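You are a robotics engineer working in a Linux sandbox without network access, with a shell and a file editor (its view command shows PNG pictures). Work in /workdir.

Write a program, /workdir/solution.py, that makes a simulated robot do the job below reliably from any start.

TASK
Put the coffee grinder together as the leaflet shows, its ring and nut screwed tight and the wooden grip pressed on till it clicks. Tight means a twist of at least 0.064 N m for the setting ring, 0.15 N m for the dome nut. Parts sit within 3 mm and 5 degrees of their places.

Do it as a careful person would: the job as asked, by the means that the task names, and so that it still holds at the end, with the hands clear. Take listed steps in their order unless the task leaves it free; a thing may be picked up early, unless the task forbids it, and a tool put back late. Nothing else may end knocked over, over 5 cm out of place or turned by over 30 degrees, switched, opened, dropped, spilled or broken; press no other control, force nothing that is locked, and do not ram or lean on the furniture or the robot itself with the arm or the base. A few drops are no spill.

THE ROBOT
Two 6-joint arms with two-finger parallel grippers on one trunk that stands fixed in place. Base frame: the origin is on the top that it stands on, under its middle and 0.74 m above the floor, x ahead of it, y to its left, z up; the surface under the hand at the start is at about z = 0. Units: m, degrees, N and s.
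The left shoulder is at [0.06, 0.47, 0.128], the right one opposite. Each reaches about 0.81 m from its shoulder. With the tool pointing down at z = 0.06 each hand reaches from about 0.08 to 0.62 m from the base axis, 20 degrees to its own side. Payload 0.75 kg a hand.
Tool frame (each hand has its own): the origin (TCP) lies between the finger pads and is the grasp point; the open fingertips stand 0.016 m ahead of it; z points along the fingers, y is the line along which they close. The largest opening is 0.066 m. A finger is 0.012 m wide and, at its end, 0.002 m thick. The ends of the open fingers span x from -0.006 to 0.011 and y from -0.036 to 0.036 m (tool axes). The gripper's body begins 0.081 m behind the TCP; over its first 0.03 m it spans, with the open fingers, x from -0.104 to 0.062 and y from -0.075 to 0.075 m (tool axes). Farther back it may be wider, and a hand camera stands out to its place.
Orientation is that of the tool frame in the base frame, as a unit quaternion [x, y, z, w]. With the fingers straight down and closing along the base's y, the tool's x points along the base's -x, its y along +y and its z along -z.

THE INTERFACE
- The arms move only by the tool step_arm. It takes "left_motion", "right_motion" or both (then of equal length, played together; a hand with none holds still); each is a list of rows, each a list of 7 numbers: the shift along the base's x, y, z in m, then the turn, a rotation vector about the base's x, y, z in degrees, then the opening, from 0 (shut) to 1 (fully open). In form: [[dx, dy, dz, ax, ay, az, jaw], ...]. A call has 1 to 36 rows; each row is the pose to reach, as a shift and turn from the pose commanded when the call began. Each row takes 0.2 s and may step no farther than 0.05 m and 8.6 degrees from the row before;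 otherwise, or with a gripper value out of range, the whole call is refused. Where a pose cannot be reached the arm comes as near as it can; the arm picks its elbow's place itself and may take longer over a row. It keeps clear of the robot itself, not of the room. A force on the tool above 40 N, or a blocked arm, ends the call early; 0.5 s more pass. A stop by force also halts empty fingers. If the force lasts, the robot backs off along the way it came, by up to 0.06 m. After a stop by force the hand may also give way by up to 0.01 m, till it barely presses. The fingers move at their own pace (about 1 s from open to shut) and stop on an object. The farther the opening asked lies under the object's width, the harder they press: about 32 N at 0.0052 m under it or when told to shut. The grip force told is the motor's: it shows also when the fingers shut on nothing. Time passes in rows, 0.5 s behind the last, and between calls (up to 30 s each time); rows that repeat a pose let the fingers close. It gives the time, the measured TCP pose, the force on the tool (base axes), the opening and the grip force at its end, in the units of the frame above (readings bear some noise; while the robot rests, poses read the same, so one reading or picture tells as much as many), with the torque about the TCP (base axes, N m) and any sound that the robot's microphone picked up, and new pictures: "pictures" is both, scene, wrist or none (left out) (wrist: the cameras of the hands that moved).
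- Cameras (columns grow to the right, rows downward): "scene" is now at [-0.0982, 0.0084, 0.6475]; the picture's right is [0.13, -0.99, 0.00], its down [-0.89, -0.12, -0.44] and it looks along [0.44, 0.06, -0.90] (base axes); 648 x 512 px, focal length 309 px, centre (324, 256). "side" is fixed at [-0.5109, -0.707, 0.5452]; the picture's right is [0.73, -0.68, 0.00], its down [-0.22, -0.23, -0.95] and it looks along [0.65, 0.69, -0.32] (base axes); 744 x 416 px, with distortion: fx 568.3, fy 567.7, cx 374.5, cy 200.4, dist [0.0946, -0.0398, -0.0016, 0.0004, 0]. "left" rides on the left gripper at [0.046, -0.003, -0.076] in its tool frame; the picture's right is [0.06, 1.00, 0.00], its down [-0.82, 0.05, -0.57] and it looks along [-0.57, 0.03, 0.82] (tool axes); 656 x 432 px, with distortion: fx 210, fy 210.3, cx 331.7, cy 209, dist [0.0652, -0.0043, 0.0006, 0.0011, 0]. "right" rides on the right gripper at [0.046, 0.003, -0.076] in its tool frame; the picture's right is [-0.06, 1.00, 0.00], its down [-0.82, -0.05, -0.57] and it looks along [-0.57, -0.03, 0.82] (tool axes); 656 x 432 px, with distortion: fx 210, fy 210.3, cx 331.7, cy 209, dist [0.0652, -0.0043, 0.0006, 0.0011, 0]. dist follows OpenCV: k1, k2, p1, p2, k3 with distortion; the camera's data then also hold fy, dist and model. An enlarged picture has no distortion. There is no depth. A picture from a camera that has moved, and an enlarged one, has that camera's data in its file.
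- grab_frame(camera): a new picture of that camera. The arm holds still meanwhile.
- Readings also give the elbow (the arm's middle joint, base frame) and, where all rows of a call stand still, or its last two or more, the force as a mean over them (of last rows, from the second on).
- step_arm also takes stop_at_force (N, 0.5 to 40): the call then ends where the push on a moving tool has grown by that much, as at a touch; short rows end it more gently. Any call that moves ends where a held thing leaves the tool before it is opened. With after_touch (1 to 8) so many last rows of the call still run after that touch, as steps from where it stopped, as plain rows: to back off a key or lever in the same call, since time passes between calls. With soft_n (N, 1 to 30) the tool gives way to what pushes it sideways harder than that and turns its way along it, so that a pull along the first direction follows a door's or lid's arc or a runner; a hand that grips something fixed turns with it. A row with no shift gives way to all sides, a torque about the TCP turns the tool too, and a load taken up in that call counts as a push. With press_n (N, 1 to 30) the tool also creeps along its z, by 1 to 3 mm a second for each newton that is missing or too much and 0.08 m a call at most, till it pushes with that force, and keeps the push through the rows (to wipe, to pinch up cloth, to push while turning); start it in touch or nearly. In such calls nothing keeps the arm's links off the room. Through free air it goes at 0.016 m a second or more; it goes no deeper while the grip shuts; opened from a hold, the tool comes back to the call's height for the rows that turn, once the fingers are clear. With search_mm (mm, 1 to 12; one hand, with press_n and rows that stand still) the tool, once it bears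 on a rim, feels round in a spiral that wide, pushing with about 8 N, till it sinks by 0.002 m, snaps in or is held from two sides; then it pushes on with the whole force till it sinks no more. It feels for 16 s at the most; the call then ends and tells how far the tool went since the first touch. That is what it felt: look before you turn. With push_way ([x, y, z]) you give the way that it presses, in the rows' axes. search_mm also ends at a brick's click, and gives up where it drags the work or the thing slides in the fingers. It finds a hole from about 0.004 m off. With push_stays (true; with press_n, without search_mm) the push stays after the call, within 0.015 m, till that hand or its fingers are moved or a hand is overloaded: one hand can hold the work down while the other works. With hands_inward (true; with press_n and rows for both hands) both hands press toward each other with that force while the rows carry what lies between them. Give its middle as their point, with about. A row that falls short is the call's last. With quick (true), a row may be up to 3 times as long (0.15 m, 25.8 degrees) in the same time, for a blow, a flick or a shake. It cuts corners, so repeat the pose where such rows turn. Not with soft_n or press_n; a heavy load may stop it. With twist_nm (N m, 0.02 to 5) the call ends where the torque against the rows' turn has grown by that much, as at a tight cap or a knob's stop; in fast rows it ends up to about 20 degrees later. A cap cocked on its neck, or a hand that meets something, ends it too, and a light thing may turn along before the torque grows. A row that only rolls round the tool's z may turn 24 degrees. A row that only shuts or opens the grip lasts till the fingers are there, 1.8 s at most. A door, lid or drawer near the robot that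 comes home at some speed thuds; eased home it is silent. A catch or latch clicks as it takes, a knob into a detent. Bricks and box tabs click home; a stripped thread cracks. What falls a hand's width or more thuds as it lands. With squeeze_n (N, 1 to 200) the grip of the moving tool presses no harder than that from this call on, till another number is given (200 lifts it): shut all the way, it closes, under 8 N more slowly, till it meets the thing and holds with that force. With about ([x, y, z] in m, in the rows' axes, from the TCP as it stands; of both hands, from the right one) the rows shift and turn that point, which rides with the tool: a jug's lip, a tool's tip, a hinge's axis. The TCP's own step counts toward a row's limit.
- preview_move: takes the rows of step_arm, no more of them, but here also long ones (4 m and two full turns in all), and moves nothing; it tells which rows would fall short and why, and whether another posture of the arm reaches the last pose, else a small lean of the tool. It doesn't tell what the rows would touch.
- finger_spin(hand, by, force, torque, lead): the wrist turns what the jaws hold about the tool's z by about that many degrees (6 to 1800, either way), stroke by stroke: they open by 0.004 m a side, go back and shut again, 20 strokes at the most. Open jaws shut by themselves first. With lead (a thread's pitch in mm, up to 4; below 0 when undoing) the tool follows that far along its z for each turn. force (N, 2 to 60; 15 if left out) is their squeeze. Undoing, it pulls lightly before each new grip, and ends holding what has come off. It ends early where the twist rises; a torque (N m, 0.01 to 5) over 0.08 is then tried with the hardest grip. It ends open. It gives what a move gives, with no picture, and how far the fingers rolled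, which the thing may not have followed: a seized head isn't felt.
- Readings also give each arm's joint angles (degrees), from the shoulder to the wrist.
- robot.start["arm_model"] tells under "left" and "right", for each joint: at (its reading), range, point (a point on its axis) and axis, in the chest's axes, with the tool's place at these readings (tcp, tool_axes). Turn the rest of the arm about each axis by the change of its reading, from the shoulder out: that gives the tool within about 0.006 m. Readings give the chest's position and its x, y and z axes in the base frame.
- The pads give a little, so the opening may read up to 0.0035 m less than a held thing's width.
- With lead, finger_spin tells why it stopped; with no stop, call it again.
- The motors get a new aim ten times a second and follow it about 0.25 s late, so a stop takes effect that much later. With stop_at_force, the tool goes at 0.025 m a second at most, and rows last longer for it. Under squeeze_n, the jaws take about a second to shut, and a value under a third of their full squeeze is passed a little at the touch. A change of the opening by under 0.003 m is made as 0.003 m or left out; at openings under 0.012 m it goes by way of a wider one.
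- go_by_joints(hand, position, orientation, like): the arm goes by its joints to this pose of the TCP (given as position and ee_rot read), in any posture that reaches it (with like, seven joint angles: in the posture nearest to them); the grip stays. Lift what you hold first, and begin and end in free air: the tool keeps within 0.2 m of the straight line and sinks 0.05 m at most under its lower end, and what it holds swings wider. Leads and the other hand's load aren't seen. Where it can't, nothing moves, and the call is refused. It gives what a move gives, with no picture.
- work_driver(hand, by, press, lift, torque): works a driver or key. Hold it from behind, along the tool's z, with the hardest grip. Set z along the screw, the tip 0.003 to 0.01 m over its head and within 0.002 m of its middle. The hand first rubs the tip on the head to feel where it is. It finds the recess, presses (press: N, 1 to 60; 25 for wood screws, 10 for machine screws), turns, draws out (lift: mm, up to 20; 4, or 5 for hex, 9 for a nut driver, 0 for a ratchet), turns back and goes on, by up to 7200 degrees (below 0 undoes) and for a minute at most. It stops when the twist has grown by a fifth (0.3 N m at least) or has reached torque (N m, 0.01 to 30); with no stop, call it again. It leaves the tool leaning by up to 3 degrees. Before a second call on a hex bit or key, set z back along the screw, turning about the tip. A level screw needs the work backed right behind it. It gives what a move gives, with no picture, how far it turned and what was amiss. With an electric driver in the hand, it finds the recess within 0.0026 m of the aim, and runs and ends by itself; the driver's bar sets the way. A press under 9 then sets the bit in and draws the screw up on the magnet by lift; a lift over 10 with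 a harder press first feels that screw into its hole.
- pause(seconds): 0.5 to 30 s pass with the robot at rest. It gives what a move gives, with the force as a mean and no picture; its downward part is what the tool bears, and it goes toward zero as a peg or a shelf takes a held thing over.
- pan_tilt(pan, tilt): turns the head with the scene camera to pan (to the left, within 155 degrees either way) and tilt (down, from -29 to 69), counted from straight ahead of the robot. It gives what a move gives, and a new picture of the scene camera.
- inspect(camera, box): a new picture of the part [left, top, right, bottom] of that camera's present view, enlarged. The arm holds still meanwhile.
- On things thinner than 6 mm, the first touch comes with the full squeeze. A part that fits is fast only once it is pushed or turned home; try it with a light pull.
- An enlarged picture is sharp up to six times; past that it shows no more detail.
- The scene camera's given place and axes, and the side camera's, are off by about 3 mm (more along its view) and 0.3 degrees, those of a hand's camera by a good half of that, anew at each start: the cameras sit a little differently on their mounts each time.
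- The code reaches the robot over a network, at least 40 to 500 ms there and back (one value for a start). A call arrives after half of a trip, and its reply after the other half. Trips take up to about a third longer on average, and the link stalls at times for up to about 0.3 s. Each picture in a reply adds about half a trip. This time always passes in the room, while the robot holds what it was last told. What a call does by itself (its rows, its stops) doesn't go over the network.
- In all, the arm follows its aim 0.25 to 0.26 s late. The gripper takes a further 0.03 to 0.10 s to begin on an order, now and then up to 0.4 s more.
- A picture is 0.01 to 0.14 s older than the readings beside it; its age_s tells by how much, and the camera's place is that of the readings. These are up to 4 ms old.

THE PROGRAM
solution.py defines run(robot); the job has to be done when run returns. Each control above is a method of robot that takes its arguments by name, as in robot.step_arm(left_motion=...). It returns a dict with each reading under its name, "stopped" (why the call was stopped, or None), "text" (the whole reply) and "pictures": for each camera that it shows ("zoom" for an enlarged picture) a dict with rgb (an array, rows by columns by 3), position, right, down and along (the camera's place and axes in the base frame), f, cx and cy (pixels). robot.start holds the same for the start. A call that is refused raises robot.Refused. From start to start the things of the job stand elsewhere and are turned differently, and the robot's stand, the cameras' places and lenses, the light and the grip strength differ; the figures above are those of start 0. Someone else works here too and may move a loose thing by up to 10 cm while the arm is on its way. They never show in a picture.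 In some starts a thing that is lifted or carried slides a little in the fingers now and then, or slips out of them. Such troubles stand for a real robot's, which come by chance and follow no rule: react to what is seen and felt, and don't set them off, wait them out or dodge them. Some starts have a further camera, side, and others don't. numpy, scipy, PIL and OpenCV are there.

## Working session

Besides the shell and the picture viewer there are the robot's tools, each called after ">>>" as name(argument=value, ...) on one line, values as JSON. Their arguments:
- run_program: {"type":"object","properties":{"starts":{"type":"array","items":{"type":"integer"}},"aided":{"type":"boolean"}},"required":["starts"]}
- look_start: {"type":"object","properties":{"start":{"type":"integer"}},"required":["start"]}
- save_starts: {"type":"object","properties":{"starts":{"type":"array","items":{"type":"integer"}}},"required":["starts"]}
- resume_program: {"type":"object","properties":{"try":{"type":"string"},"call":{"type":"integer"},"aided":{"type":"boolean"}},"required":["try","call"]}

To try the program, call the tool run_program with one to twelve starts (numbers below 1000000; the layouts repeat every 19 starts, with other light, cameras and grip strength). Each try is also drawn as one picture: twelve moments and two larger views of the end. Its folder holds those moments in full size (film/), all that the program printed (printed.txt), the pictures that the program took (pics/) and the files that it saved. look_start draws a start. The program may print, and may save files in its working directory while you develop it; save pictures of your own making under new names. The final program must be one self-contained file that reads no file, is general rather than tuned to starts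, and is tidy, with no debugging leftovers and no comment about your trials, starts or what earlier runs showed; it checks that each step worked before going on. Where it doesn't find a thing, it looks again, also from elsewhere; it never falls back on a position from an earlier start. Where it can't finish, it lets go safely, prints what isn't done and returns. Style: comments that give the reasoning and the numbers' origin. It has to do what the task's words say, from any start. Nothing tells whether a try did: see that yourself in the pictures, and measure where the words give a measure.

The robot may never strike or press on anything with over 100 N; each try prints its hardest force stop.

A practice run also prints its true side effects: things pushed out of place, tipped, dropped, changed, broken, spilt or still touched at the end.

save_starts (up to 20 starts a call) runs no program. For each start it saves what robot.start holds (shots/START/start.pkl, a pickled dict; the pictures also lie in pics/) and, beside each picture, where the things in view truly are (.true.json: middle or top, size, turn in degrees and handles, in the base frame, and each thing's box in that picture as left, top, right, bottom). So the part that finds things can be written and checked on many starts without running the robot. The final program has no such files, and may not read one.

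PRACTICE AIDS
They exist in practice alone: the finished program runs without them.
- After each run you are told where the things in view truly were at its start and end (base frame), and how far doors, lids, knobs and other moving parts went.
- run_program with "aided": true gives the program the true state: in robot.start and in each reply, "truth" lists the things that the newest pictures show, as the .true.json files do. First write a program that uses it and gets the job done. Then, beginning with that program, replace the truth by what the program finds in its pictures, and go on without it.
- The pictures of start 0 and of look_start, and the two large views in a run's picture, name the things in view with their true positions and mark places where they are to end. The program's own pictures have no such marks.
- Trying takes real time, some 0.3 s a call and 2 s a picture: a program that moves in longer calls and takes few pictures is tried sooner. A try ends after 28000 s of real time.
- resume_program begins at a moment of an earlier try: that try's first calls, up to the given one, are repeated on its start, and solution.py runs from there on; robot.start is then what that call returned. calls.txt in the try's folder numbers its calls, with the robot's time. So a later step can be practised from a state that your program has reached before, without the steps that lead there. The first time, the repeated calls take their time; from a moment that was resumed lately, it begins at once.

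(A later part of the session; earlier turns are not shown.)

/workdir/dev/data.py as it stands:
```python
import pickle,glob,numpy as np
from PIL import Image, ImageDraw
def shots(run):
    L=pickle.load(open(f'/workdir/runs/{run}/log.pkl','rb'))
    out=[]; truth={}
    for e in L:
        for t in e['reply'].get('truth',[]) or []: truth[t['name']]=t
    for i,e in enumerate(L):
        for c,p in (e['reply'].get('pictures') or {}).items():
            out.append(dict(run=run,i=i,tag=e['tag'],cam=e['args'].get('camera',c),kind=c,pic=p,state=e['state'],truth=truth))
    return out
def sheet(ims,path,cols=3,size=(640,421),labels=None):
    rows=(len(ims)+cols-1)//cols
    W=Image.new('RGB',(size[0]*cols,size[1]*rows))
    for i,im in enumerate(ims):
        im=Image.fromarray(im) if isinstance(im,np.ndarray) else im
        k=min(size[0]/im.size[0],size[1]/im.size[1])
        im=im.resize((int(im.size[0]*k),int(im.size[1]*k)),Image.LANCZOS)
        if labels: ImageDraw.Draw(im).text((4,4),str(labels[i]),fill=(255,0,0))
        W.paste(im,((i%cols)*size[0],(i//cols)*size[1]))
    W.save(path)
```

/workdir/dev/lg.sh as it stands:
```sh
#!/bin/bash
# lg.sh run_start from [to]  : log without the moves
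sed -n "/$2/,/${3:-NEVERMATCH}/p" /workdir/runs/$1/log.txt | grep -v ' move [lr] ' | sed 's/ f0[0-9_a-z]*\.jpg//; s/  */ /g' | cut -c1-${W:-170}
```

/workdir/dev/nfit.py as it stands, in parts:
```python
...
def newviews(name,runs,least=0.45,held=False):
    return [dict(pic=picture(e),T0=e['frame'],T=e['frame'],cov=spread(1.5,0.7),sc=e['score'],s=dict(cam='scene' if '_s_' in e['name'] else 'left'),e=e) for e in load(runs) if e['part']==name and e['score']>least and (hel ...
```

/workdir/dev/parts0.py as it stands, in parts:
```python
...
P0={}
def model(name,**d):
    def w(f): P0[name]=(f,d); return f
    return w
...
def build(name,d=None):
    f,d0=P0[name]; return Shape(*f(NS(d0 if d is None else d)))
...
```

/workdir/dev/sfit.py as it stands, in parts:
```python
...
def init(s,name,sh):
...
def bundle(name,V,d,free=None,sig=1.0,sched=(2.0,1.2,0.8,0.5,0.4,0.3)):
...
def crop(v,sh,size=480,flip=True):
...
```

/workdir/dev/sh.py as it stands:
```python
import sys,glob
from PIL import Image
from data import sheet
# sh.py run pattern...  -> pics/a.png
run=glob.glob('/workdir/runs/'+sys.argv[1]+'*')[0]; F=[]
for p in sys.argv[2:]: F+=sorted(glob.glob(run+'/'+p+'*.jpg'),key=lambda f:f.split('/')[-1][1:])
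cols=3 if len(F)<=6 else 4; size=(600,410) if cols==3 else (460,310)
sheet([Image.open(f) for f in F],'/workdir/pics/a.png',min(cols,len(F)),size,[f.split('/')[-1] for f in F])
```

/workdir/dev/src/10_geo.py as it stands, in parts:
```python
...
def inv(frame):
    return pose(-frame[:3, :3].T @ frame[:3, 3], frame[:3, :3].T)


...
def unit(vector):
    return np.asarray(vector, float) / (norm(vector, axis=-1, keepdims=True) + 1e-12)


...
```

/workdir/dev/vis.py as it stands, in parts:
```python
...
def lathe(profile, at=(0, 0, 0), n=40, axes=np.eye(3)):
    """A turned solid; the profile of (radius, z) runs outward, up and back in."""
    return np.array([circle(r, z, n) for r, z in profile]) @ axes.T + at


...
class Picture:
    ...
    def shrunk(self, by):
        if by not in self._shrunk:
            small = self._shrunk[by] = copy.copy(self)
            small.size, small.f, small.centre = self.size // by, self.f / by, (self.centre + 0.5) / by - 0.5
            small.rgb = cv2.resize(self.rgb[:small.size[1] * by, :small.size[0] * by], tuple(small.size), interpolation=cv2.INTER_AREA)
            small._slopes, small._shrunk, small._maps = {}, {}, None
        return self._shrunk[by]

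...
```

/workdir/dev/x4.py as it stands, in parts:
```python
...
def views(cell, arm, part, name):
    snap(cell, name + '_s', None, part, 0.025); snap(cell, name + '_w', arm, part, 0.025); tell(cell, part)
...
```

>>> resume_program(try="022_start35", call=522, aided=true)

```text
start 35: the program ran to its end; ended at 967 s after 93 calls; force stops 0; side effects: wh gr nut is still touched; picture: runs/023_start35/film.png
truly, at the start (base frame, m): grinder body middle [0.201, -0.012, 0.049], turned 126.0 degrees; grounds drawer middle [0.361, 0.254, 0.02], turned -6.0 degrees; ring burr middle [0.144, 0.231, 0.012], turned 45.0 degrees; burr shaft middle [0.511, -0.099, 0.075], turned -62.0 degrees; spring middle [0.353, -0.353, 0.012], turned 171.0 degrees; copper hopper middle [0.403, 0.083, 0.03], turned 58.0 degrees; star washer middle [0.433, -0.079, 0.02], turned -62.0 degrees; spacer middle [0.424, -0.326, 0.007], turned 47.0 degrees; crank middle [0.332, -0.229, 0.017], turned 88.0 degrees; setting ring middle [0.239, 0.181, 0.007], turned 14.0 degrees; dome nut middle [0.477, -0.278, 0.01], turned 26.0 degrees; wooden grip middle [0.192, -0.266, 0.018], turned -45.0 degrees; parts board middle [0.429, -0.115, 0.015], turned -62.0 degrees; grinder leaflet middle [0.596, 0.244, 0.133], turned -88.0 degrees; leaf pane middle [0.335, -0.507, 0.046], turned -90.0 degrees; blue pane middle [0.25, -0.507, 0.046], turned -90.0 degrees
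truly, at the end (base frame, m): grinder body middle [0.199, -0.02, 0.049], turned 131.0 degrees; grounds drawer middle [0.361, 0.254, 0.02], turned -6.0 degrees; ring burr middle [0.144, 0.232, 0.012], turned 45.0 degrees; burr shaft middle [0.197, -0.019, 0.121], turned 125.0 degrees; copper hopper middle [0.198, -0.019, 0.119], turned -49.0 degrees; star washer middle [0.196, -0.018, 0.155], turned -9.0 degrees; spacer middle [0.196, -0.018, 0.163], turned 126.0 degrees; crank middle [0.231, 0.008, 0.176], turned 35.0 degrees; setting ring middle [0.197, -0.018, 0.146], turned 11.0 degrees; dome nut middle [0.196, -0.017, 0.191], turned -79.0 degrees; wooden grip middle [0.192, -0.266, 0.018], turned -45.0 degrees; parts board middle [0.426, -0.117, 0.015], turned -62.0 degrees; grinder leaflet middle [0.596, 0.244, 0.133], turned -88.0 degrees
truly, parts that move: hall door handle turns from 0 (shut) to 40 (open) degrees: -0 at the start, -0 to -0 on the way, -0 at the end; hall door turns from 0 (shut) to 100 (open) degrees: 69 at the start, 69 to 69 on the way, 69 at the end
calls 615 real 462
```

```bash
cd /workdir/dev; W=150 ./lg.sh 023_start35 'raised' ; python3 sh.py 023_start35 's*'
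```

```text
[523|787] raised q6 97.7 lag 0.2 T [0.0, -0.12, 0.07] F [-1.6, -0.3, 0.3] w 0.0206 14.6 tool [262.78 46.7 175.69]
[524|787] nut [0.201, -0.011, 0.192] [0.183, 0.202] 89.0 1 crank 43.0 1 [0.169, 0.195] shaft 1 [0.054, 0.188]
[530|800] undone q6 129.7 lag -0.12 T [0.05, -0.1, 0.0] F [1.6, 0.4, 0.1] w 0.0234 17.6 tool [202.8 -13.07 188.15]
[531|800] nut [0.199, -0.008, 0.192] [0.182, 0.202] 101.0 2 crank 41.0 3 [0.165, 0.196] shaft 2 [0.054, 0.189]
[532|803] >> step_arm stopped in row 14 (left hand): the held thing left the tool; the commanded pose is now the measured one stopped in row 14 (left 
[532|803] undone q6 48.5 lag 0.0 T [-0.06, -0.01, 0.04] F [-0.5, 0.4, 0.3] w 0.0234 16.9 tool [208.85 -13.85 189.43]
[533|803] nut [0.203, -0.016, 0.193] [0.183, 0.203] -178.0 2 crank 47.0 11 [0.153, 0.199] shaft 2 [0.054, 0.189]
[534|805] >> step_arm stopped in row 6 (right hand): the arm was blocked (hand on the other arm); the commanded pose is now the measured one stops so 
[534|805] undone q6 41.0 lag 0.0 T [-0.36, 0.0, 0.08] F [-1.4, 3.3, 6.7] w 0.0234 17.8 tool [209.19 -14.35 189.73]
[535|805] nut [0.204, -0.018, 0.193] [0.183, 0.203] -170.0 2 crank 52.0 13 [0.15, 0.199] shaft 2 [0.054, 0.189]
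[536|806] >> step_arm stopped in row 2 (right hand): the torque grew by the amount asked; the commanded pose is now the measured one stops so far: 1 |
[536|806] rolled q6 40.2 lag 0.0 T [-0.04, -0.07, 0.05] F [-0.8, -3.5, -0.2] w 0.0234 17.5 tool [209.64 -14.93 189.74]
[537|806] nut [0.204, -0.019, 0.193] [0.183, 0.203] -169.0 2 crank 50.0 14 [0.149, 0.2] shaft 2 [0.053, 0.189]
[538|807] >> step_arm None stops so far: 1
[538|807] more q6 42.2 lag -0.45 T [-0.09, 0.02, 0.03] F [0.8, 2.3, 5.1] w 0.0234 17.3 tool [209.2 -15. 189.72]
[539|808] >> step_arm None stops so far: 1
[539|808] more q6 43.3 lag -0.13 T [-0.24, -0.08, 0.04] F [1.3, 4.8, 6.2] w 0.0234 17.2 tool [208.99 -14.97 189.43]
[540|810] >> step_arm None stops so far: 1
[540|810] more q6 45.1 lag -0.42 T [-0.29, -0.02, 0.01] F [2.6, 6.8, 9.3] w 0.0234 17.7 tool [208.89 -14.97 189.43]
[541|811] >> step_arm None stops so far: 1
[541|811] more q6 46.5 lag -0.35 T [-0.05, 0.01, 0.01] F [-0.5, 0.5, 0.9] w 0.0234 17.3 tool [208.78 -14.97 189.43]
[542|812] >> step_arm stopped in row 4 (right hand): the torque grew by the amount asked; the commanded pose is now the measured one stops so far: 1 |
[542|812] rolled q6 63.6 lag 0.0 T [0.16, -0.04, -0.01] F [-0.8, -5.2, -0.3] w 0.0234 17.4 tool [206.39 -12.97 189.94]
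[543|812] nut [0.2, -0.014, 0.193] [0.182, 0.203] 169.0 3 crank 45.0 14 [0.148, 0.2] shaft 3 [0.053, 0.189]
[544|814] >> step_arm None stops so far: 1
[544|814] more q6 64.5 lag 0.59 T [-0.25, 0.11, 0.05] F [0.3, 1.8, 6.0] w 0.0234 17.6 tool [206.49 -13.07 189.84]
[545|815] >> step_arm None stops so far: 1
[545|815] more q6 65.9 lag 0.72 T [-0.14, -0.02, 0.09] F [-1.3, 0.3, 3.5] w 0.0234 17.7 tool [206.49 -13.17 189.84]
[546|816] >> step_arm None stops so far: 1
[546|816] more q6 67.4 lag 0.63 T [-0.05, -0.03, 0.1] F [-1.5, -5.9, -0.1] w 0.0234 17.6 tool [206.58 -13.38 189.84]
[547|817] >> step_arm None stops so far: 1
[547|817] more q6 68.7 lag 0.86 T [-0.24, 0.05, 0.08] F [-0.3, 0.6, 5.2] w 0.0234 17.6 tool [206.58 -13.51 189.73]
[548|822] >> step_arm None stops so far: 1
[548|822] rolled q6 139.9 lag -0.28 T [0.04, -0.06, 0.03] F [-3.4, -14.7, -13.1] w 0.0234 17.4 tool [202.21 -18.61 190.61]
[549|822] nut [0.2, -0.013, 0.193] [0.183, 0.203] 93.0 3 crank 42.0 15 [0.148, 0.201] shaft 3 [0.054, 0.19]
[550|823] >> step_arm None stops so far: 1
[551|828] >> step_arm None stops so far: 1
[552|832] >> step_arm None stops so far: 1
[553|833] >> step_arm None stops so far: 1
[554|835] >> step_arm None stops so far: 1
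[555|836] >> step_arm None stops so far: 1
[556|838] >> step_arm None stops so far: 1
[557|845] >> step_arm None stops so far: 1
[558|846] >> step_arm None stops so far: 1
[558|846] rolled q6 -0.6 lag 0.63 T [-0.16, 0.1, 0.02] F [3.5, 7.7, 11.0] w 0.0 20.8 tool [202.85 -11.22 203.2 ]
[559|846] nut [0.197, -0.018, 0.192] [0.182, 0.202] 91.0 1 crank 41.0 13 [0.15, 0.199] shaft 1 [0.054, 0.188]
[560|851] >> step_arm None stops so far: 1
[561|852] >> step_arm None stops so far: 1
[561|852] rolled q6 139.5 lag -0.4 T [0.12, -0.05, 0.01] F [-1.8, -8.9, -3.2] w 0.0 19.7 tool [201.89 -19.52 204.78]
[562|852] nut [0.199, -0.019, 0.192] [0.183, 0.202] 89.0 1 crank 39.0 13 [0.15, 0.199] shaft 1 [0.054, 0.188]
[563|854] >> step_arm None stops so far: 1
[564|859] >> step_arm None stops so far: 1
[565|863] >> step_arm None stops so far: 1
[566|864] >> step_arm None stops so far: 1
[567|866] >> step_arm None stops so far: 1
[568|867] >> step_arm None stops so far: 1
[569|869] >> step_arm None stops so far: 1
[570|871] >> step_arm stopped in row 4 (right hand): the held thing left the tool; the commanded pose is now the measured one stops so far: 1 | stoppe
[570|871] rolled q6 -118.8 lag 0.0 T [0.15, -0.05, -0.01] F [-1.4, -6.5, -4.1] w 0.0 25.5 tool [196.47 -19.43 203.21]
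[571|871] nut [0.199, -0.018, 0.192] [0.183, 0.202] 82.0 1 crank 38.0 13 [0.15, 0.199] shaft 1 [0.054, 0.188]
[572|872] >> step_arm None stops so far: 1
[572|872] more q6 -117.1 lag -0.17 T [0.06, -0.06, -0.01] F [-0.1, 0.5, -0.6] w 0.0 25.5 tool [196.29 -18.5 203.22]
[573|873] >> step_arm None stops so far: 1
[573|873] more q6 -115.7 lag -0.06 T [0.09, -0.07, 0.03] F [-1.6, -3.7, -3.0] w 0.0 26.0 tool [196.08 -18.83 203.41]
[574|874] >> step_arm None stops so far: 1
[574|874] more q6 -114.2 lag -0.11 T [-0.07, 0.04, 0.03] F [1.2, 1.8, -0.1] w 0.0 25.6 tool [196.13 -19.05 203.5 ]
[575|876] >> step_arm None stops so far: 1
[575|876] more q6 -112.9 lag 0.13 T [-0.18, -0.05, 0.0] F [2.0, 4.8, 8.0] w 0.0 26.2 tool [196.02 -18.16 203.02]
[576|880] >> step_arm None stops so far: 1
[577|882] >> step_arm None stops so far: 1
[577|882] rolled q6 27.2 lag -0.32 T [-0.16, 0.0, 0.01] F [-0.8, -3.2, 4.6] w 0.0 25.7 tool [201.41 -16.29 202.74]
[578|882] nut [0.199, -0.019, 0.192] [0.182, 0.202] -57.0 1 crank 34.0 13 [0.15, 0.199] shaft 1 [0.054, 0.188]
[579|886] >> step_arm None stops so far: 1
[579|886] rolled q6 139.2 lag 0.52 T [0.16, -0.04, 0.01] F [-0.3, -6.9, -0.1] w 0.0 26.0 tool [200.37 -20.58 202.76]
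[580|886] nut [0.197, -0.021, 0.192] [0.182, 0.202] -80.0 1 crank 33.0 12 [0.152, 0.199] shaft 1 [0.054, 0.188]
[581|888] >> step_arm None stops so far: 1
[582|892] >> step_arm None stops so far: 1
[583|897] >> step_arm None stops so far: 1
[584|899] >> step_arm None stops so far: 1
[585|900] >> step_arm None stops so far: 1
[586|901] >> step_arm None stops so far: 1
[587|903] >> step_arm None stops so far: 1
[588|911] >> step_arm None stops so far: 1
[589|912] >> step_arm None stops so far: 1
[589|912] rolled q6 0.5 lag -0.43 T [-0.33, 0.19, -0.01] F [0.8, -0.8, 8.4] w 0.0234 18.5 tool [199.84 -14.14 188.36]
[590|912] nut [0.2, -0.014, 0.192] [0.182, 0.202] 143.0 3 crank 8.0 13 [0.151, 0.2] shaft 3 [0.054, 0.189]
[591|917] >> step_arm None stops so far: 1
[592|918] >> step_arm None stops so far: 1
[592|918] rolled q6 139.4 lag 0.35 T [0.24, -0.1, 0.02] F [-2.0, -9.5, -3.2] w 0.0234 18.8 tool [199.23 -18.56 188.91]
[593|918] nut [0.199, -0.018, 0.192] [0.182, 0.202] 3.0 1 crank 3.0 12 [0.152, 0.2] shaft 1 [0.055, 0.189]
[594|919] >> step_arm None stops so far: 1
[595|924] >> step_arm None stops so far: 1
[596|929] >> step_arm None stops so far: 1
[597|930] >> step_arm None stops so far: 1
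[598|932] >> step_arm None stops so far: 1
[599|933] >> step_arm None stops so far: 1
[600|934] >> step_arm None stops so far: 1
[601|943] >> step_arm None stops so far: 1
[602|944] >> step_arm None stops so far: 1
[602|944] rolled q6 0.3 lag -0.11 T [-0.24, 0.15, 0.0] F [1.2, 0.5, 8.2] w 0.0234 18.5 tool [201.8 -14.82 185.07]
[603|944] nut [0.203, -0.01, 0.192] [0.182, 0.203] -35.0 4 crank 17.0 12 [0.153, 0.201] shaft 4 [0.054, 0.191]
[604|949] >> step_arm None stops so far: 1
[605|950] >> step_arm None stops so far: 1
[605|950] rolled q6 139.3 lag 0.62 T [0.23, -0.02, 0.01] F [-1.0, -1.4, -0.3] w 0.0234 18.2 tool [199.1 -16.4 184.66]
[606|950] nut [0.201, -0.02, 0.191] [0.182, 0.201] -176.0 1 crank -24.0 12 [0.151, 0.199] shaft 1 [0.054, 0.189]
[607|951] >> step_arm None stops so far: 1
[608|956] >> step_arm None stops so far: 1
[609|961] >> step_arm None stops so far: 1
[610|962] >> step_arm None stops so far: 1
[611|964] >> step_arm None stops so far: 1
[612|965] >> step_arm None stops so far: 1
[613|967] >> step_arm None stops so far: 1
[614|967] nut [0.196, -0.017, 0.191] [0.181, 0.201] -79.0 2 crank 35.0 11 [0.154, 0.199] shaft 2 [0.054, 0.189]
[615|967] checkpoint nuttight
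```

```bash
cd /workdir/dev; cat nfit.py t1.py | head -120; cat parts0.py | head -60
```

```text
# shape fits from the fits.pkl of runs:  nfit.py name k=v ... [runs=012,013]
from sfit import *
import glob
def load(runs):
    R=[]
    for r in runs:
        for f in sorted(glob.glob(f'/workdir/runs/{r}*/fits.pkl')):
            with open(f,'rb') as h:
                while True:
                    try: e=pickle.load(h)
                    except EOFError: break
                    e['run']=f.split('/')[-2]; R.append(e)
    return R
def picture(e):
    p=Picture.__new__(Picture); p.rgb=cv2.imdecode(np.frombuffer(e['jpg'],np.uint8),1); p.f,p.centre=e['f'],e['centre']; p.size=np.array(p.rgb.shape[1::-1]); p._slopes,p._shrunk,p._maps={},{},None
    return p
def newviews(name,runs,least=0.45,held=False):
    return [dict(pic=picture(e),T0=e['frame'],T=e['frame'],cov=spread(1.5,0.7),sc=e['score'],s=dict(cam='scene' if '_s_' in e['name'] else 'left'),e=e) for e in load(runs) if e['part']==name and e['score']>least and (held or not e['held'])]
from nfit import *
@model('grinder body',pl=59.8,plh=10,w=50,top=56,z0=76,z1=88,r=24,hw=5,out=31,fl=74,br=12,bh=6.2,py=40,pr=3,ph=97.5,ow=28.5,oh=47,pb=1.0,lw=25,l0=55,l1=68)
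def _(p):
    o=pocket(p.r,p.hw,p.out); sq=onto_square(o,p.top); c=o*0
    top=np.array([level(onto_square(o,40),p.z0),level(sq,p.z0),level(sq,p.z1),level(o,p.z1),level(o,p.fl),level(c,p.fl)])
    pin=[(0,p.z1),(p.pr,p.z1),(p.pr,p.ph-3),(p.pr*0.55,p.ph),(0,p.ph)]
    return [slab(-p.pl,p.pl,-p.pl,p.pl,0,p.plh,0),top,
      slab(-p.w,-p.ow,-p.w,p.w,p.plh,p.oh),slab(p.ow,p.w,-p.w,p.w,p.plh,p.oh),slab(-p.ow-1,p.ow+1,38,p.w-.01,p.plh-1,p.oh+1),slab(-p.w,p.w,-p.w,p.w,p.oh,p.fl-0.5),
      lathe([(p.br,p.fl),(p.br,p.fl+0.2),(p.bh,p.fl+0.2),(p.bh,p.fl)],n=24),lathe(pin,(0,p.py,0),12),lathe(pin,(0,-p.py,0),12),slab(-p.lw,p.lw,-p.w-0.3,-p.w+1,p.l0,p.l1)]
name='grinder body'; d=dict(P0[name][1]); sh=build(name,d)
V=[v for v in (init(s,name,sh) for s in views(name)) if v and v['sc']>0.6]; print(len(V))
V+=newviews(name,['012'],0.7)[::2]
d=bundle(name,V,d,sig=2,sched=(3,2,1.5,1,0.7,0.5)); sh=build(name,d)
V.sort(key=lambda v:unit(inv(v['T'])[:3,3])[1])
sheet([crop(v,sh,800) for v in V[:2]],'../pics/a.png',2,(800,800))
from vis import *
P0={}
def model(name,**d):
    def w(f): P0[name]=(f,d); return f
    return w
class NS(dict):
    __getattr__=dict.__getitem__
def build(name,d=None):
    f,d0=P0[name]; return Shape(*f(NS(d0 if d is None else d)))
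def pocket(r,hw,out):
    a0=np.arcsin(hw/r); half=[(out,-hw),(out,hw)]
    ang=np.r_[np.linspace(a0,np.pi/4,5),np.linspace(np.pi/4,3*np.pi/4,13)[1:-1],np.linspace(3*np.pi/4,np.pi-a0,5)]
    half+= [(r*np.cos(a),r*np.sin(a)) for a in ang]
    half=np.array(half); return np.r_[half,-half]
@model('grinder body',pl=59.8,plh=10,w=50,top=56,z0=74,z1=88,r=24,hw=5,out=31,fl=74,br=12,bh=6.2,py=40,pr=3,ph=97.5,ow=27,oh=48)
def _(p):
    o=pocket(p.r,p.hw,p.out); sq=onto_square(o,p.top); c=o*0
    top=np.array([level(onto_square(o,40),p.z0),level(sq,p.z0),level(sq,p.z1),level(o,p.z1),level(o,p.fl),level(c,p.fl)])
    pin=[(0,p.z1),(p.pr,p.z1),(p.pr,p.ph-3),(p.pr*0.55,p.ph),(0,p.ph)]
    return [slab(-p.pl,p.pl,-p.pl,p.pl,0,p.plh,0),top,
      slab(-p.w,-p.ow,-p.w,p.w,p.plh,p.oh),slab(p.ow,p.w,-p.w,p.w,p.plh,p.oh),slab(-p.ow-1,p.ow+1,35,p.w-.01,p.plh-1,p.oh+1),slab(-p.w,p.w,-p.w,p.w,p.oh,p.fl-1),
      lathe([(p.br,p.fl),(p.br,p.fl+0.2),(p.bh,p.fl+0.2),(p.bh,p.fl)],n=24),lathe(pin,(0,p.py,0),12),lathe(pin,(0,-p.py,0),12)]
@model('grounds drawer',w=25,yb=56.5,yf=-28,h=36,t=3.2,fw=29.8,ft=6.7,fh=40,kz=22,kr=9,sr=2.9,k0=-44,k1=-56,fl=5)
def _(p):
    def rect(i): return np.array([(-p.w+i,p.yf+i),(p.w-i,p.yf+i),(p.w-i,p.yb-i),(-p.w+i,p.yb-i)])
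    c=rect(0)*0
    box=np.array([level(c,0),level(rect(0),0),level(rect(0),p.h),level(rect(p.t),p.h),level(rect(p.t),p.fl),level(c,p.fl)])
    knob=lathe([(0,-p.yf+p.ft),(p.sr,-p.yf+p.ft),(p.sr,-p.k0-2),(p.kr,-p.k0+1),(p.kr,-p.k1-2),(p.kr-3,-p.k1),(0,-p.k1)],(0,0,p.kz),20,rx(np.pi/2))
    return [box,slab(-p.fw,p.fw,p.yf-p.ft,p.yf,0,p.fh),knob]
@model('ring burr',R=23,r=16.9,h=24,c=1.0,lx=29.4,lw=3.7,lh=8.3,l0=0.2)
def _(p):
    return [lathe([(p.r,0),(p.R-p.c,0),(p.R,p.c),(p.R,p.h-p.c),(p.R-p.c,p.h),(p.r,p.h),(p.r,0)]),slab(22,p.lx,-p.lw,p.lw,p.l0,p.lh),slab(-p.lx,-22,-p.lw,p.lw,p.l0,p.lh)]
@model('burr shaft',fr=4.5,z1=20,cr=14.85,z2=21.5,z3=42,ct=8.5,r=4.95,z4=117,s=3.4,z5=124,tr=2.95,top=134,tc=1)
def _(p):
    return [lathe([(0,0),(p.fr,0),(p.fr,p.z1),(p.cr,p.z1),(p.cr,p.z2),(p.ct,p.z3),(p.r,p.z3),(p.r,p.z4-1),(p.r-1,p.z4),(0,p.z4)],n=24),slab(-p.s,p.s,-p.s,p.s,p.z4,p.z5),
      lathe([(0,p.z5),(p.tr,p.z5),(p.tr,p.top-p.tc),(p.tr-p.tc,p.top),(0,p.top)],n=20)]
@model('spring',R=8,r=6.4,h=23.5)
def _(p):
    return [lathe([(p.r,0),(p.R,0),(p.R,p.h),(p.r,p.h),(p.r,0)],n=28)]
@model('copper hopper',fr=28,fi=24.1,fh=11,R=46.9,Ri=45.1,h=46,rm=37,zm=21.4,hr=10.8,hz=52,sr=7.1,si=5.4,top=60,bw=4.8,bl=43.4,bz=44.8,er=8,ei=3.6,eh=2.6,ey=40,hb=32,nw=5,bt=6.2,rb=24)
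def _(p):
    eye=[(p.ei,0),(p.er,0),(p.er,p.eh),(p.ei,p.eh),(p.ei,0)]
    return [lathe([(p.fi,0),(p.fr,0),(p.fr,p.fh),(p.rm,p.zm),(p.R,p.h-2),(p.R,p.h),(p.Ri,p.h),(p.rm-2,p.zm),(p.rb,p.fh),(p.fi,p.fh-1),(p.fi,0)],n=48),
      lathe([(p.si,p.hb),(p.hr,p.hb),(p.hr,p.hz),(p.sr,p.hz),(p.sr,p.top),(p.si,p.top),(p.si,p.hb)],n=28),slab(9,p.bl,-p.bw,p.bw,p.bz-p.bt,p.bz),slab(-p.bl,-9,-p.bw,p.bw,p.bz-p.bt,p.bz),
      lathe(eye,(0,p.ey,0),20),lathe(eye,(0,-p.ey,0),20),slab(-p.nw,p.nw,26,p.ey-5,0,p.eh),slab(-p.nw,p.nw,-p.ey+5,-26,0,p.eh)]
@model('setting ring',R=15.5,h1=10.2,R2=12.9,h=13,r=5.95)
def _(p):
    return [lathe([(7.5,0),(p.R,0),(p.R,p.h1),(p.R2,p.h1),(p.R2,p.h),(p.r,p.h),(p.r,p.h-2.5),(7.5,p.h-3),(7.5,0)],n=32)]
@model('star washer',R=11.3,r=5.96,h=4,T=14.1,tw=1.66)
def _(p):
    return [lathe([(p.r,0),(p.R,0),(p.R,p.h),(p.r,p.h),(p.r,0)],n=32)]+[slab(p.R-0.3,p.T,-p.tw,p.tw,0,p.h)@rz(k*np.pi/4).T for k in range(8)]
@model('spacer',R=9,r=5.5,h=13,c=0.8,c2=0.4)
def _(p):
    return [lathe([(p.r+p.c,0),(p.R,0),(p.R,p.h-p.c2),(p.R-p.c2,p.h),(p.r+p.c,p.h),(p.r,p.h-p.c),(p.r,p.c),(p.r+p.c,0)],n=32)]
@model('crank',R=12,s=3.9,h=8,bw=5.5,b0=0.3,b1=7.8,L=85,R2=10.8,h2=7.9,pr=3.4,ph=24.8,z2=0.)
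def _(p):
    o=circle(p.R,0,32)[:,:2]; sq=onto_square(o,p.s)
    return [np.array([level(sq,0),level(o,0),level(o,p.h),level(sq,p.h),level(sq,0)]),slab(10,p.L-9,-p.bw,p.bw,p.b0,p.b1),
      lathe([(0,p.z2),(p.R2,p.z2),(p.R2,p.h2),(0,p.h2)],(p.L,0,0),32),lathe([(0,p.h2),(p.pr,p.h2),(p.pr,p.ph-1.5),(p.pr-1,p.ph),(0,p.ph)],(p.L,0,0),16)]
@model('dome nut',R=12.7,h1=10,r1=9,z1=14,r2=6,z2=17.3,h=19,r0=9.8,r3=11.3,z3=10.5)
```

```bash
cd /workdir/dev; cat sfit.py | head -70; python3 sh.py 021_start35 'f*nut'
```

```text
from parts0 import *; from data import *
import sys,json,os,time
np.set_printoptions(precision=2,suppress=True,linewidth=200)
RUNS=['006_start%d'%k for k in (1,3,6,11,18,7)]
ALL=[s for r in RUNS for s in shots(r)]
def views(name,cams=('scene','left','right')):
    return [s for s in ALL if s['kind']=='zoom' and s['tag']==name and s['cam'] in cams and s['truth'][name]['tilt']==0]
def init(s,name,sh):
    pic=Picture(s['pic']); W=true_pose(s['truth'][name],sh); C=inv(pic.pose); T=C@W
    if s['cam']=='scene':
        cov=spread(4,[0.3,0.3,0.6],C); c=search(pic,sh,[T],0.012)
    else:
        cov=spread(12,3,C); c=search(pic,sh,[shifted(T,unit(T[:3,3])*d) for d in (-0.02,-0.01,0,0.01,0.02)],0.03,count=4)
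    if not c: return None
    r=[refine([pic],sh,f,T,cov,slack=0.003) for _,f in c]
    f,sc,_=max(r,key=lambda a:a[1])
    return dict(pic=pic,T0=T,cov=cov,T=f,sc=sc,s=s)
def bundle(name,V,d,free=None,sig=1.0,sched=(2.0,1.2,0.8,0.5,0.4,0.3)):
    f,_=P0[name]; keys=[k for k in d if free is None or k in free]; d0=dict(d)
    corners=lambda dd:np.concatenate([x.reshape(-1,3) for x in f(NS(dd))])*MM
    for slack in sched:
      for it in range(2):
        sh=build(name,d); c0=corners(d)
        D=np.array([(corners({**d,k:d[k]+0.01})-c0)/0.01 for k in keys])
        n=len(keys); H=np.zeros((n+6*len(V),)*2); g=np.zeros(n+6*len(V))
        H[:n,:n]=np.eye(n)/sig**2; g[:n]=[(d0[k]-d[k])/sig**2 for k in keys]
        for j,v in enumerate(V):
            T=v['T']; o=Outline(v['pic'],sh,T,step=2,most=1500)
            ix=np.r_[:n,n+6*j:n+6*j+6]; Pi=np.linalg.inv(v['cov'])
            H[np.ix_(ix[n:],ix[n:])]+=Pi; g[ix[n:]]+=Pi@gap(T,v['T0'])
            if len(o.points)<10: continue
            radius=max(2.5,slack*MM*v['pic'].f[0]/T[2,3])
            seen,dist,w,gain=o.match(T,radius,0.8 if radius<5 else 1.5)
            e=sh.edges[o.picked[0][o.keep]]; sr=o.picked[1][o.keep][None,:,None]
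            dp=(D[:,e[:,0]]*(1-sr)+D[:,e[:,1]]*sr)@T[:3,:3].T
            J=np.hstack([np.sum(dp*gain,axis=2).T,gain,np.cross(seen-T[:3,3],gain)])
            v['sc']=(w*(abs(dist)<1.5)).mean()
            w=w/(1+(dist/(0.3*radius))**2)/(0.25*radius)**2*min(1,200/len(w))
            H[np.ix_(ix,ix)]+=J.T@(w[:,None]*J); g[ix]+=J.T@(w*dist)
        st=np.linalg.solve(H,g)
        for i,k in enumerate(keys): d[k]+=st[i]
        for j,v in enumerate(V): v['T']=nudged(v['T'],st[n+6*j:n+6*j+6])
    sd=np.sqrt(np.diag(np.linalg.inv(H)))[:n]
    print(name,','.join(f'{k}={d[k]:.2f}'+('?' if s>0.25 else '') for k,s in zip(keys,sd)))
    print('   scores',np.array([v['sc'] for v in V]),'depth',np.array([(norm(v['T'][:3,3])-norm(v['T0'][:3,3]))*1000 for v in V]).round(0))
    return d
def crop(v,sh,size=480,flip=True):
    pic,T=v['pic'],v['T']; px=pic.pixels(apply(T,sh.corners)); lo,hi=np.maximum(px.min(0),0),np.minimum(px.max(0),pic.size); c=(lo+hi)/2; r=(hi-lo).max()/2*1.08
    k=size/(2*r); M=np.array([[k,0,size/2-k*c[0]],[0,k,size/2-k*c[1]]])
    im=cv2.warpAffine(pic.rgb,M,(size,size),flags=cv2.INTER_CUBIC)
    o=Outline(pic,sh,T,step=4/k,most=3000)
    if len(o.points):
        for u,w in np.round(o.project(T)[1]*k+M[:,2]).astype(int):
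            if 0<=u<size and 0<=w<size: im[w,u]=(0,255,255) if im[w,u].sum()<380 else (0,0,255)
    return im[::-1,::-1] if flip and v['s']['cam']!='scene' else im
if __name__=='__main__':
    ims=[]
    for name in sys.argv[1:]:
        name=[n for n in P0 if name in n][0]
        d=dict(P0[name][1]); sh=build(name,d)
        V=[v for v in (init(s,name,sh) for s in views(name)) if v]
        d=bundle(name,V,d); sh=build(name,d)
        V=[v for v in (init(s,name,sh) for s in views(name)) if v]
        m=np.median([v['sc'] for v in V]); V=[v for v in V if v['sc']>0.6*m]
        d=bundle(name,V,d,sched=(1.0,0.6,0.4,0.3)); sh=build(name,d)
        a=[v for v in V if v['s']['cam']=='scene']; b=sorted([v for v in V if v['s']['cam']!='scene'],key=lambda v:-v['sc'])
        ims+=[crop(v,sh) for v in (a[:1]+b[:1]+a[1:])[:2]]
    sheet(ims,'../pics/a.png',4,(480,480))
```

View /workdir/pics/a.png

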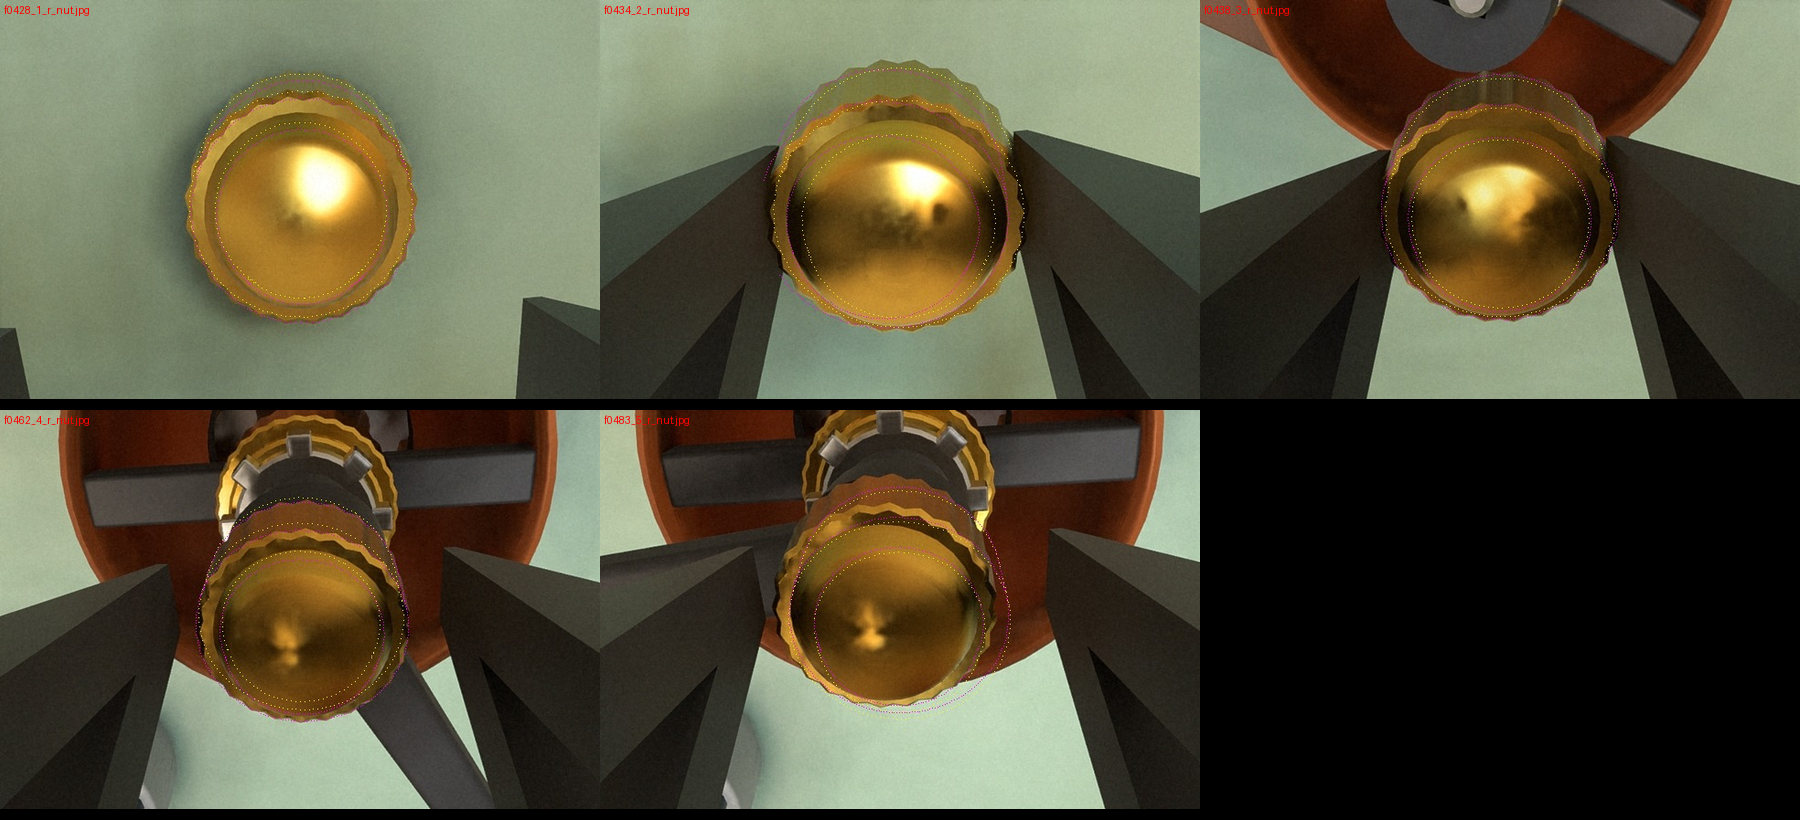

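```bash
cd /workdir/dev; tail -8 parts0.py; head -5 vis.py; cat > t1.py <<'E'
from nfit import *
ims=[]
@model('dome nut',R=12.7,h1=10,r0=11.2,r1=10.6,z1=13,r2=8.2,z2=16,r3=4.5,z3=18.2,h=19)
def _(p): return [lathe([(0,0),(p.R,0),(p.R,p.h1),(p.r0,p.h1),(p.r1,p.z1),(p.r2,p.z2),(p.r3,p.z3),(0,p.h)],n=32)]
@model('wooden grip',r0=9,r1=8.7,z1=10,r2=12,z2=15,R=14.8,z3=20,R2=15.2,z4=26,r5=13,z5=31.5,r6=8,z6=35,h=36)
def _(p): return [lathe([(0,0),(p.r0,0),(p.r1,p.z1),(p.r2,p.z2),(p.R,p.z3),(p.R2,p.z4),(p.r5,p.z5),(p.r6,p.z6),(0,p.h)],n=32)]
for name in ('dome nut','wooden grip'):
    d=dict(P0[name][1]); sh=build(name,d)
    V=[v for v in (init(s,name,sh) for s in views(name)) if v and v['sc']>0.3]; print(len(V))
    V+=newviews(name,['021'],0.3,held=True)
    for v in V:
        if v['pic'].f[0]/v['T'][2,3]>7000: v['pic']=v['pic'].shrunk(2)
    d=bundle(name,V,d,sig=1,sched=(2,1.5,1,0.7,0.5)); sh=build(name,d)
    V.sort(key=lambda v:abs(unit(inv(v['T'])[:3,3])[2]))
    ims+=[crop(v,sh,400) for v in V[:3]+V[-1:]]
sheet(ims,'../pics/a.png',4,(400,400))
E
python3 t1.py
```

```text
def draw(pic,items,scale=1,crop=None):
    im=cv2.resize(pic.rgb,None,fx=scale,fy=scale,interpolation=cv2.INTER_CUBIC)
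    for sh,fr,oth in items:
        o=Outline(pic,sh,fr,oth,step=3/scale,most=3000)
        if not len(o.points): continue
        px=(o.project(fr)[1]+0.5)*scale-0.5
        for u,v in np.round(px).astype(int): im[v,u]=(255,0,255) 
    return im
from geo import *
import copy
# ---------------------------------------------------------------------------------------------
# Shapes. Each solid is a stack of closed contours (mm) with equally many corners.
# ---------------------------------------------------------------------------------------------
9
dome nut R=12.74,h1=11.45,r0=10.88,r1=9.61,z1=15.92,r2=8.20?,z2=16.00?,r3=4.50?,z3=18.20?,h=19.00?
   scores [0.87 0.7  0.89 0.9  0.78 0.84 0.87 0.74 0.87 0.73 0.39 0.63 0.71] depth [-1.  3.  6.  1. -2. -5.  5. -3. -7. -2.  1.  1.  2.]
12
wooden grip r0=8.95,r1=8.21?,z1=10.84?,r2=12.82?,z2=15.80?,R=14.86,z3=18.90,R2=15.16,z4=27.13,r5=14.43,z5=28.81,r6=8.00?,z6=35.00?,h=36.00?
   scores [0.92 0.84 0.94 0.89 0.64 0.87 0.93 0.89 0.93 0.82 0.93 0.86] depth [-4. -1.  0. -5. 16.  2. -1. -4. -5. -4. -4. -6.]
```

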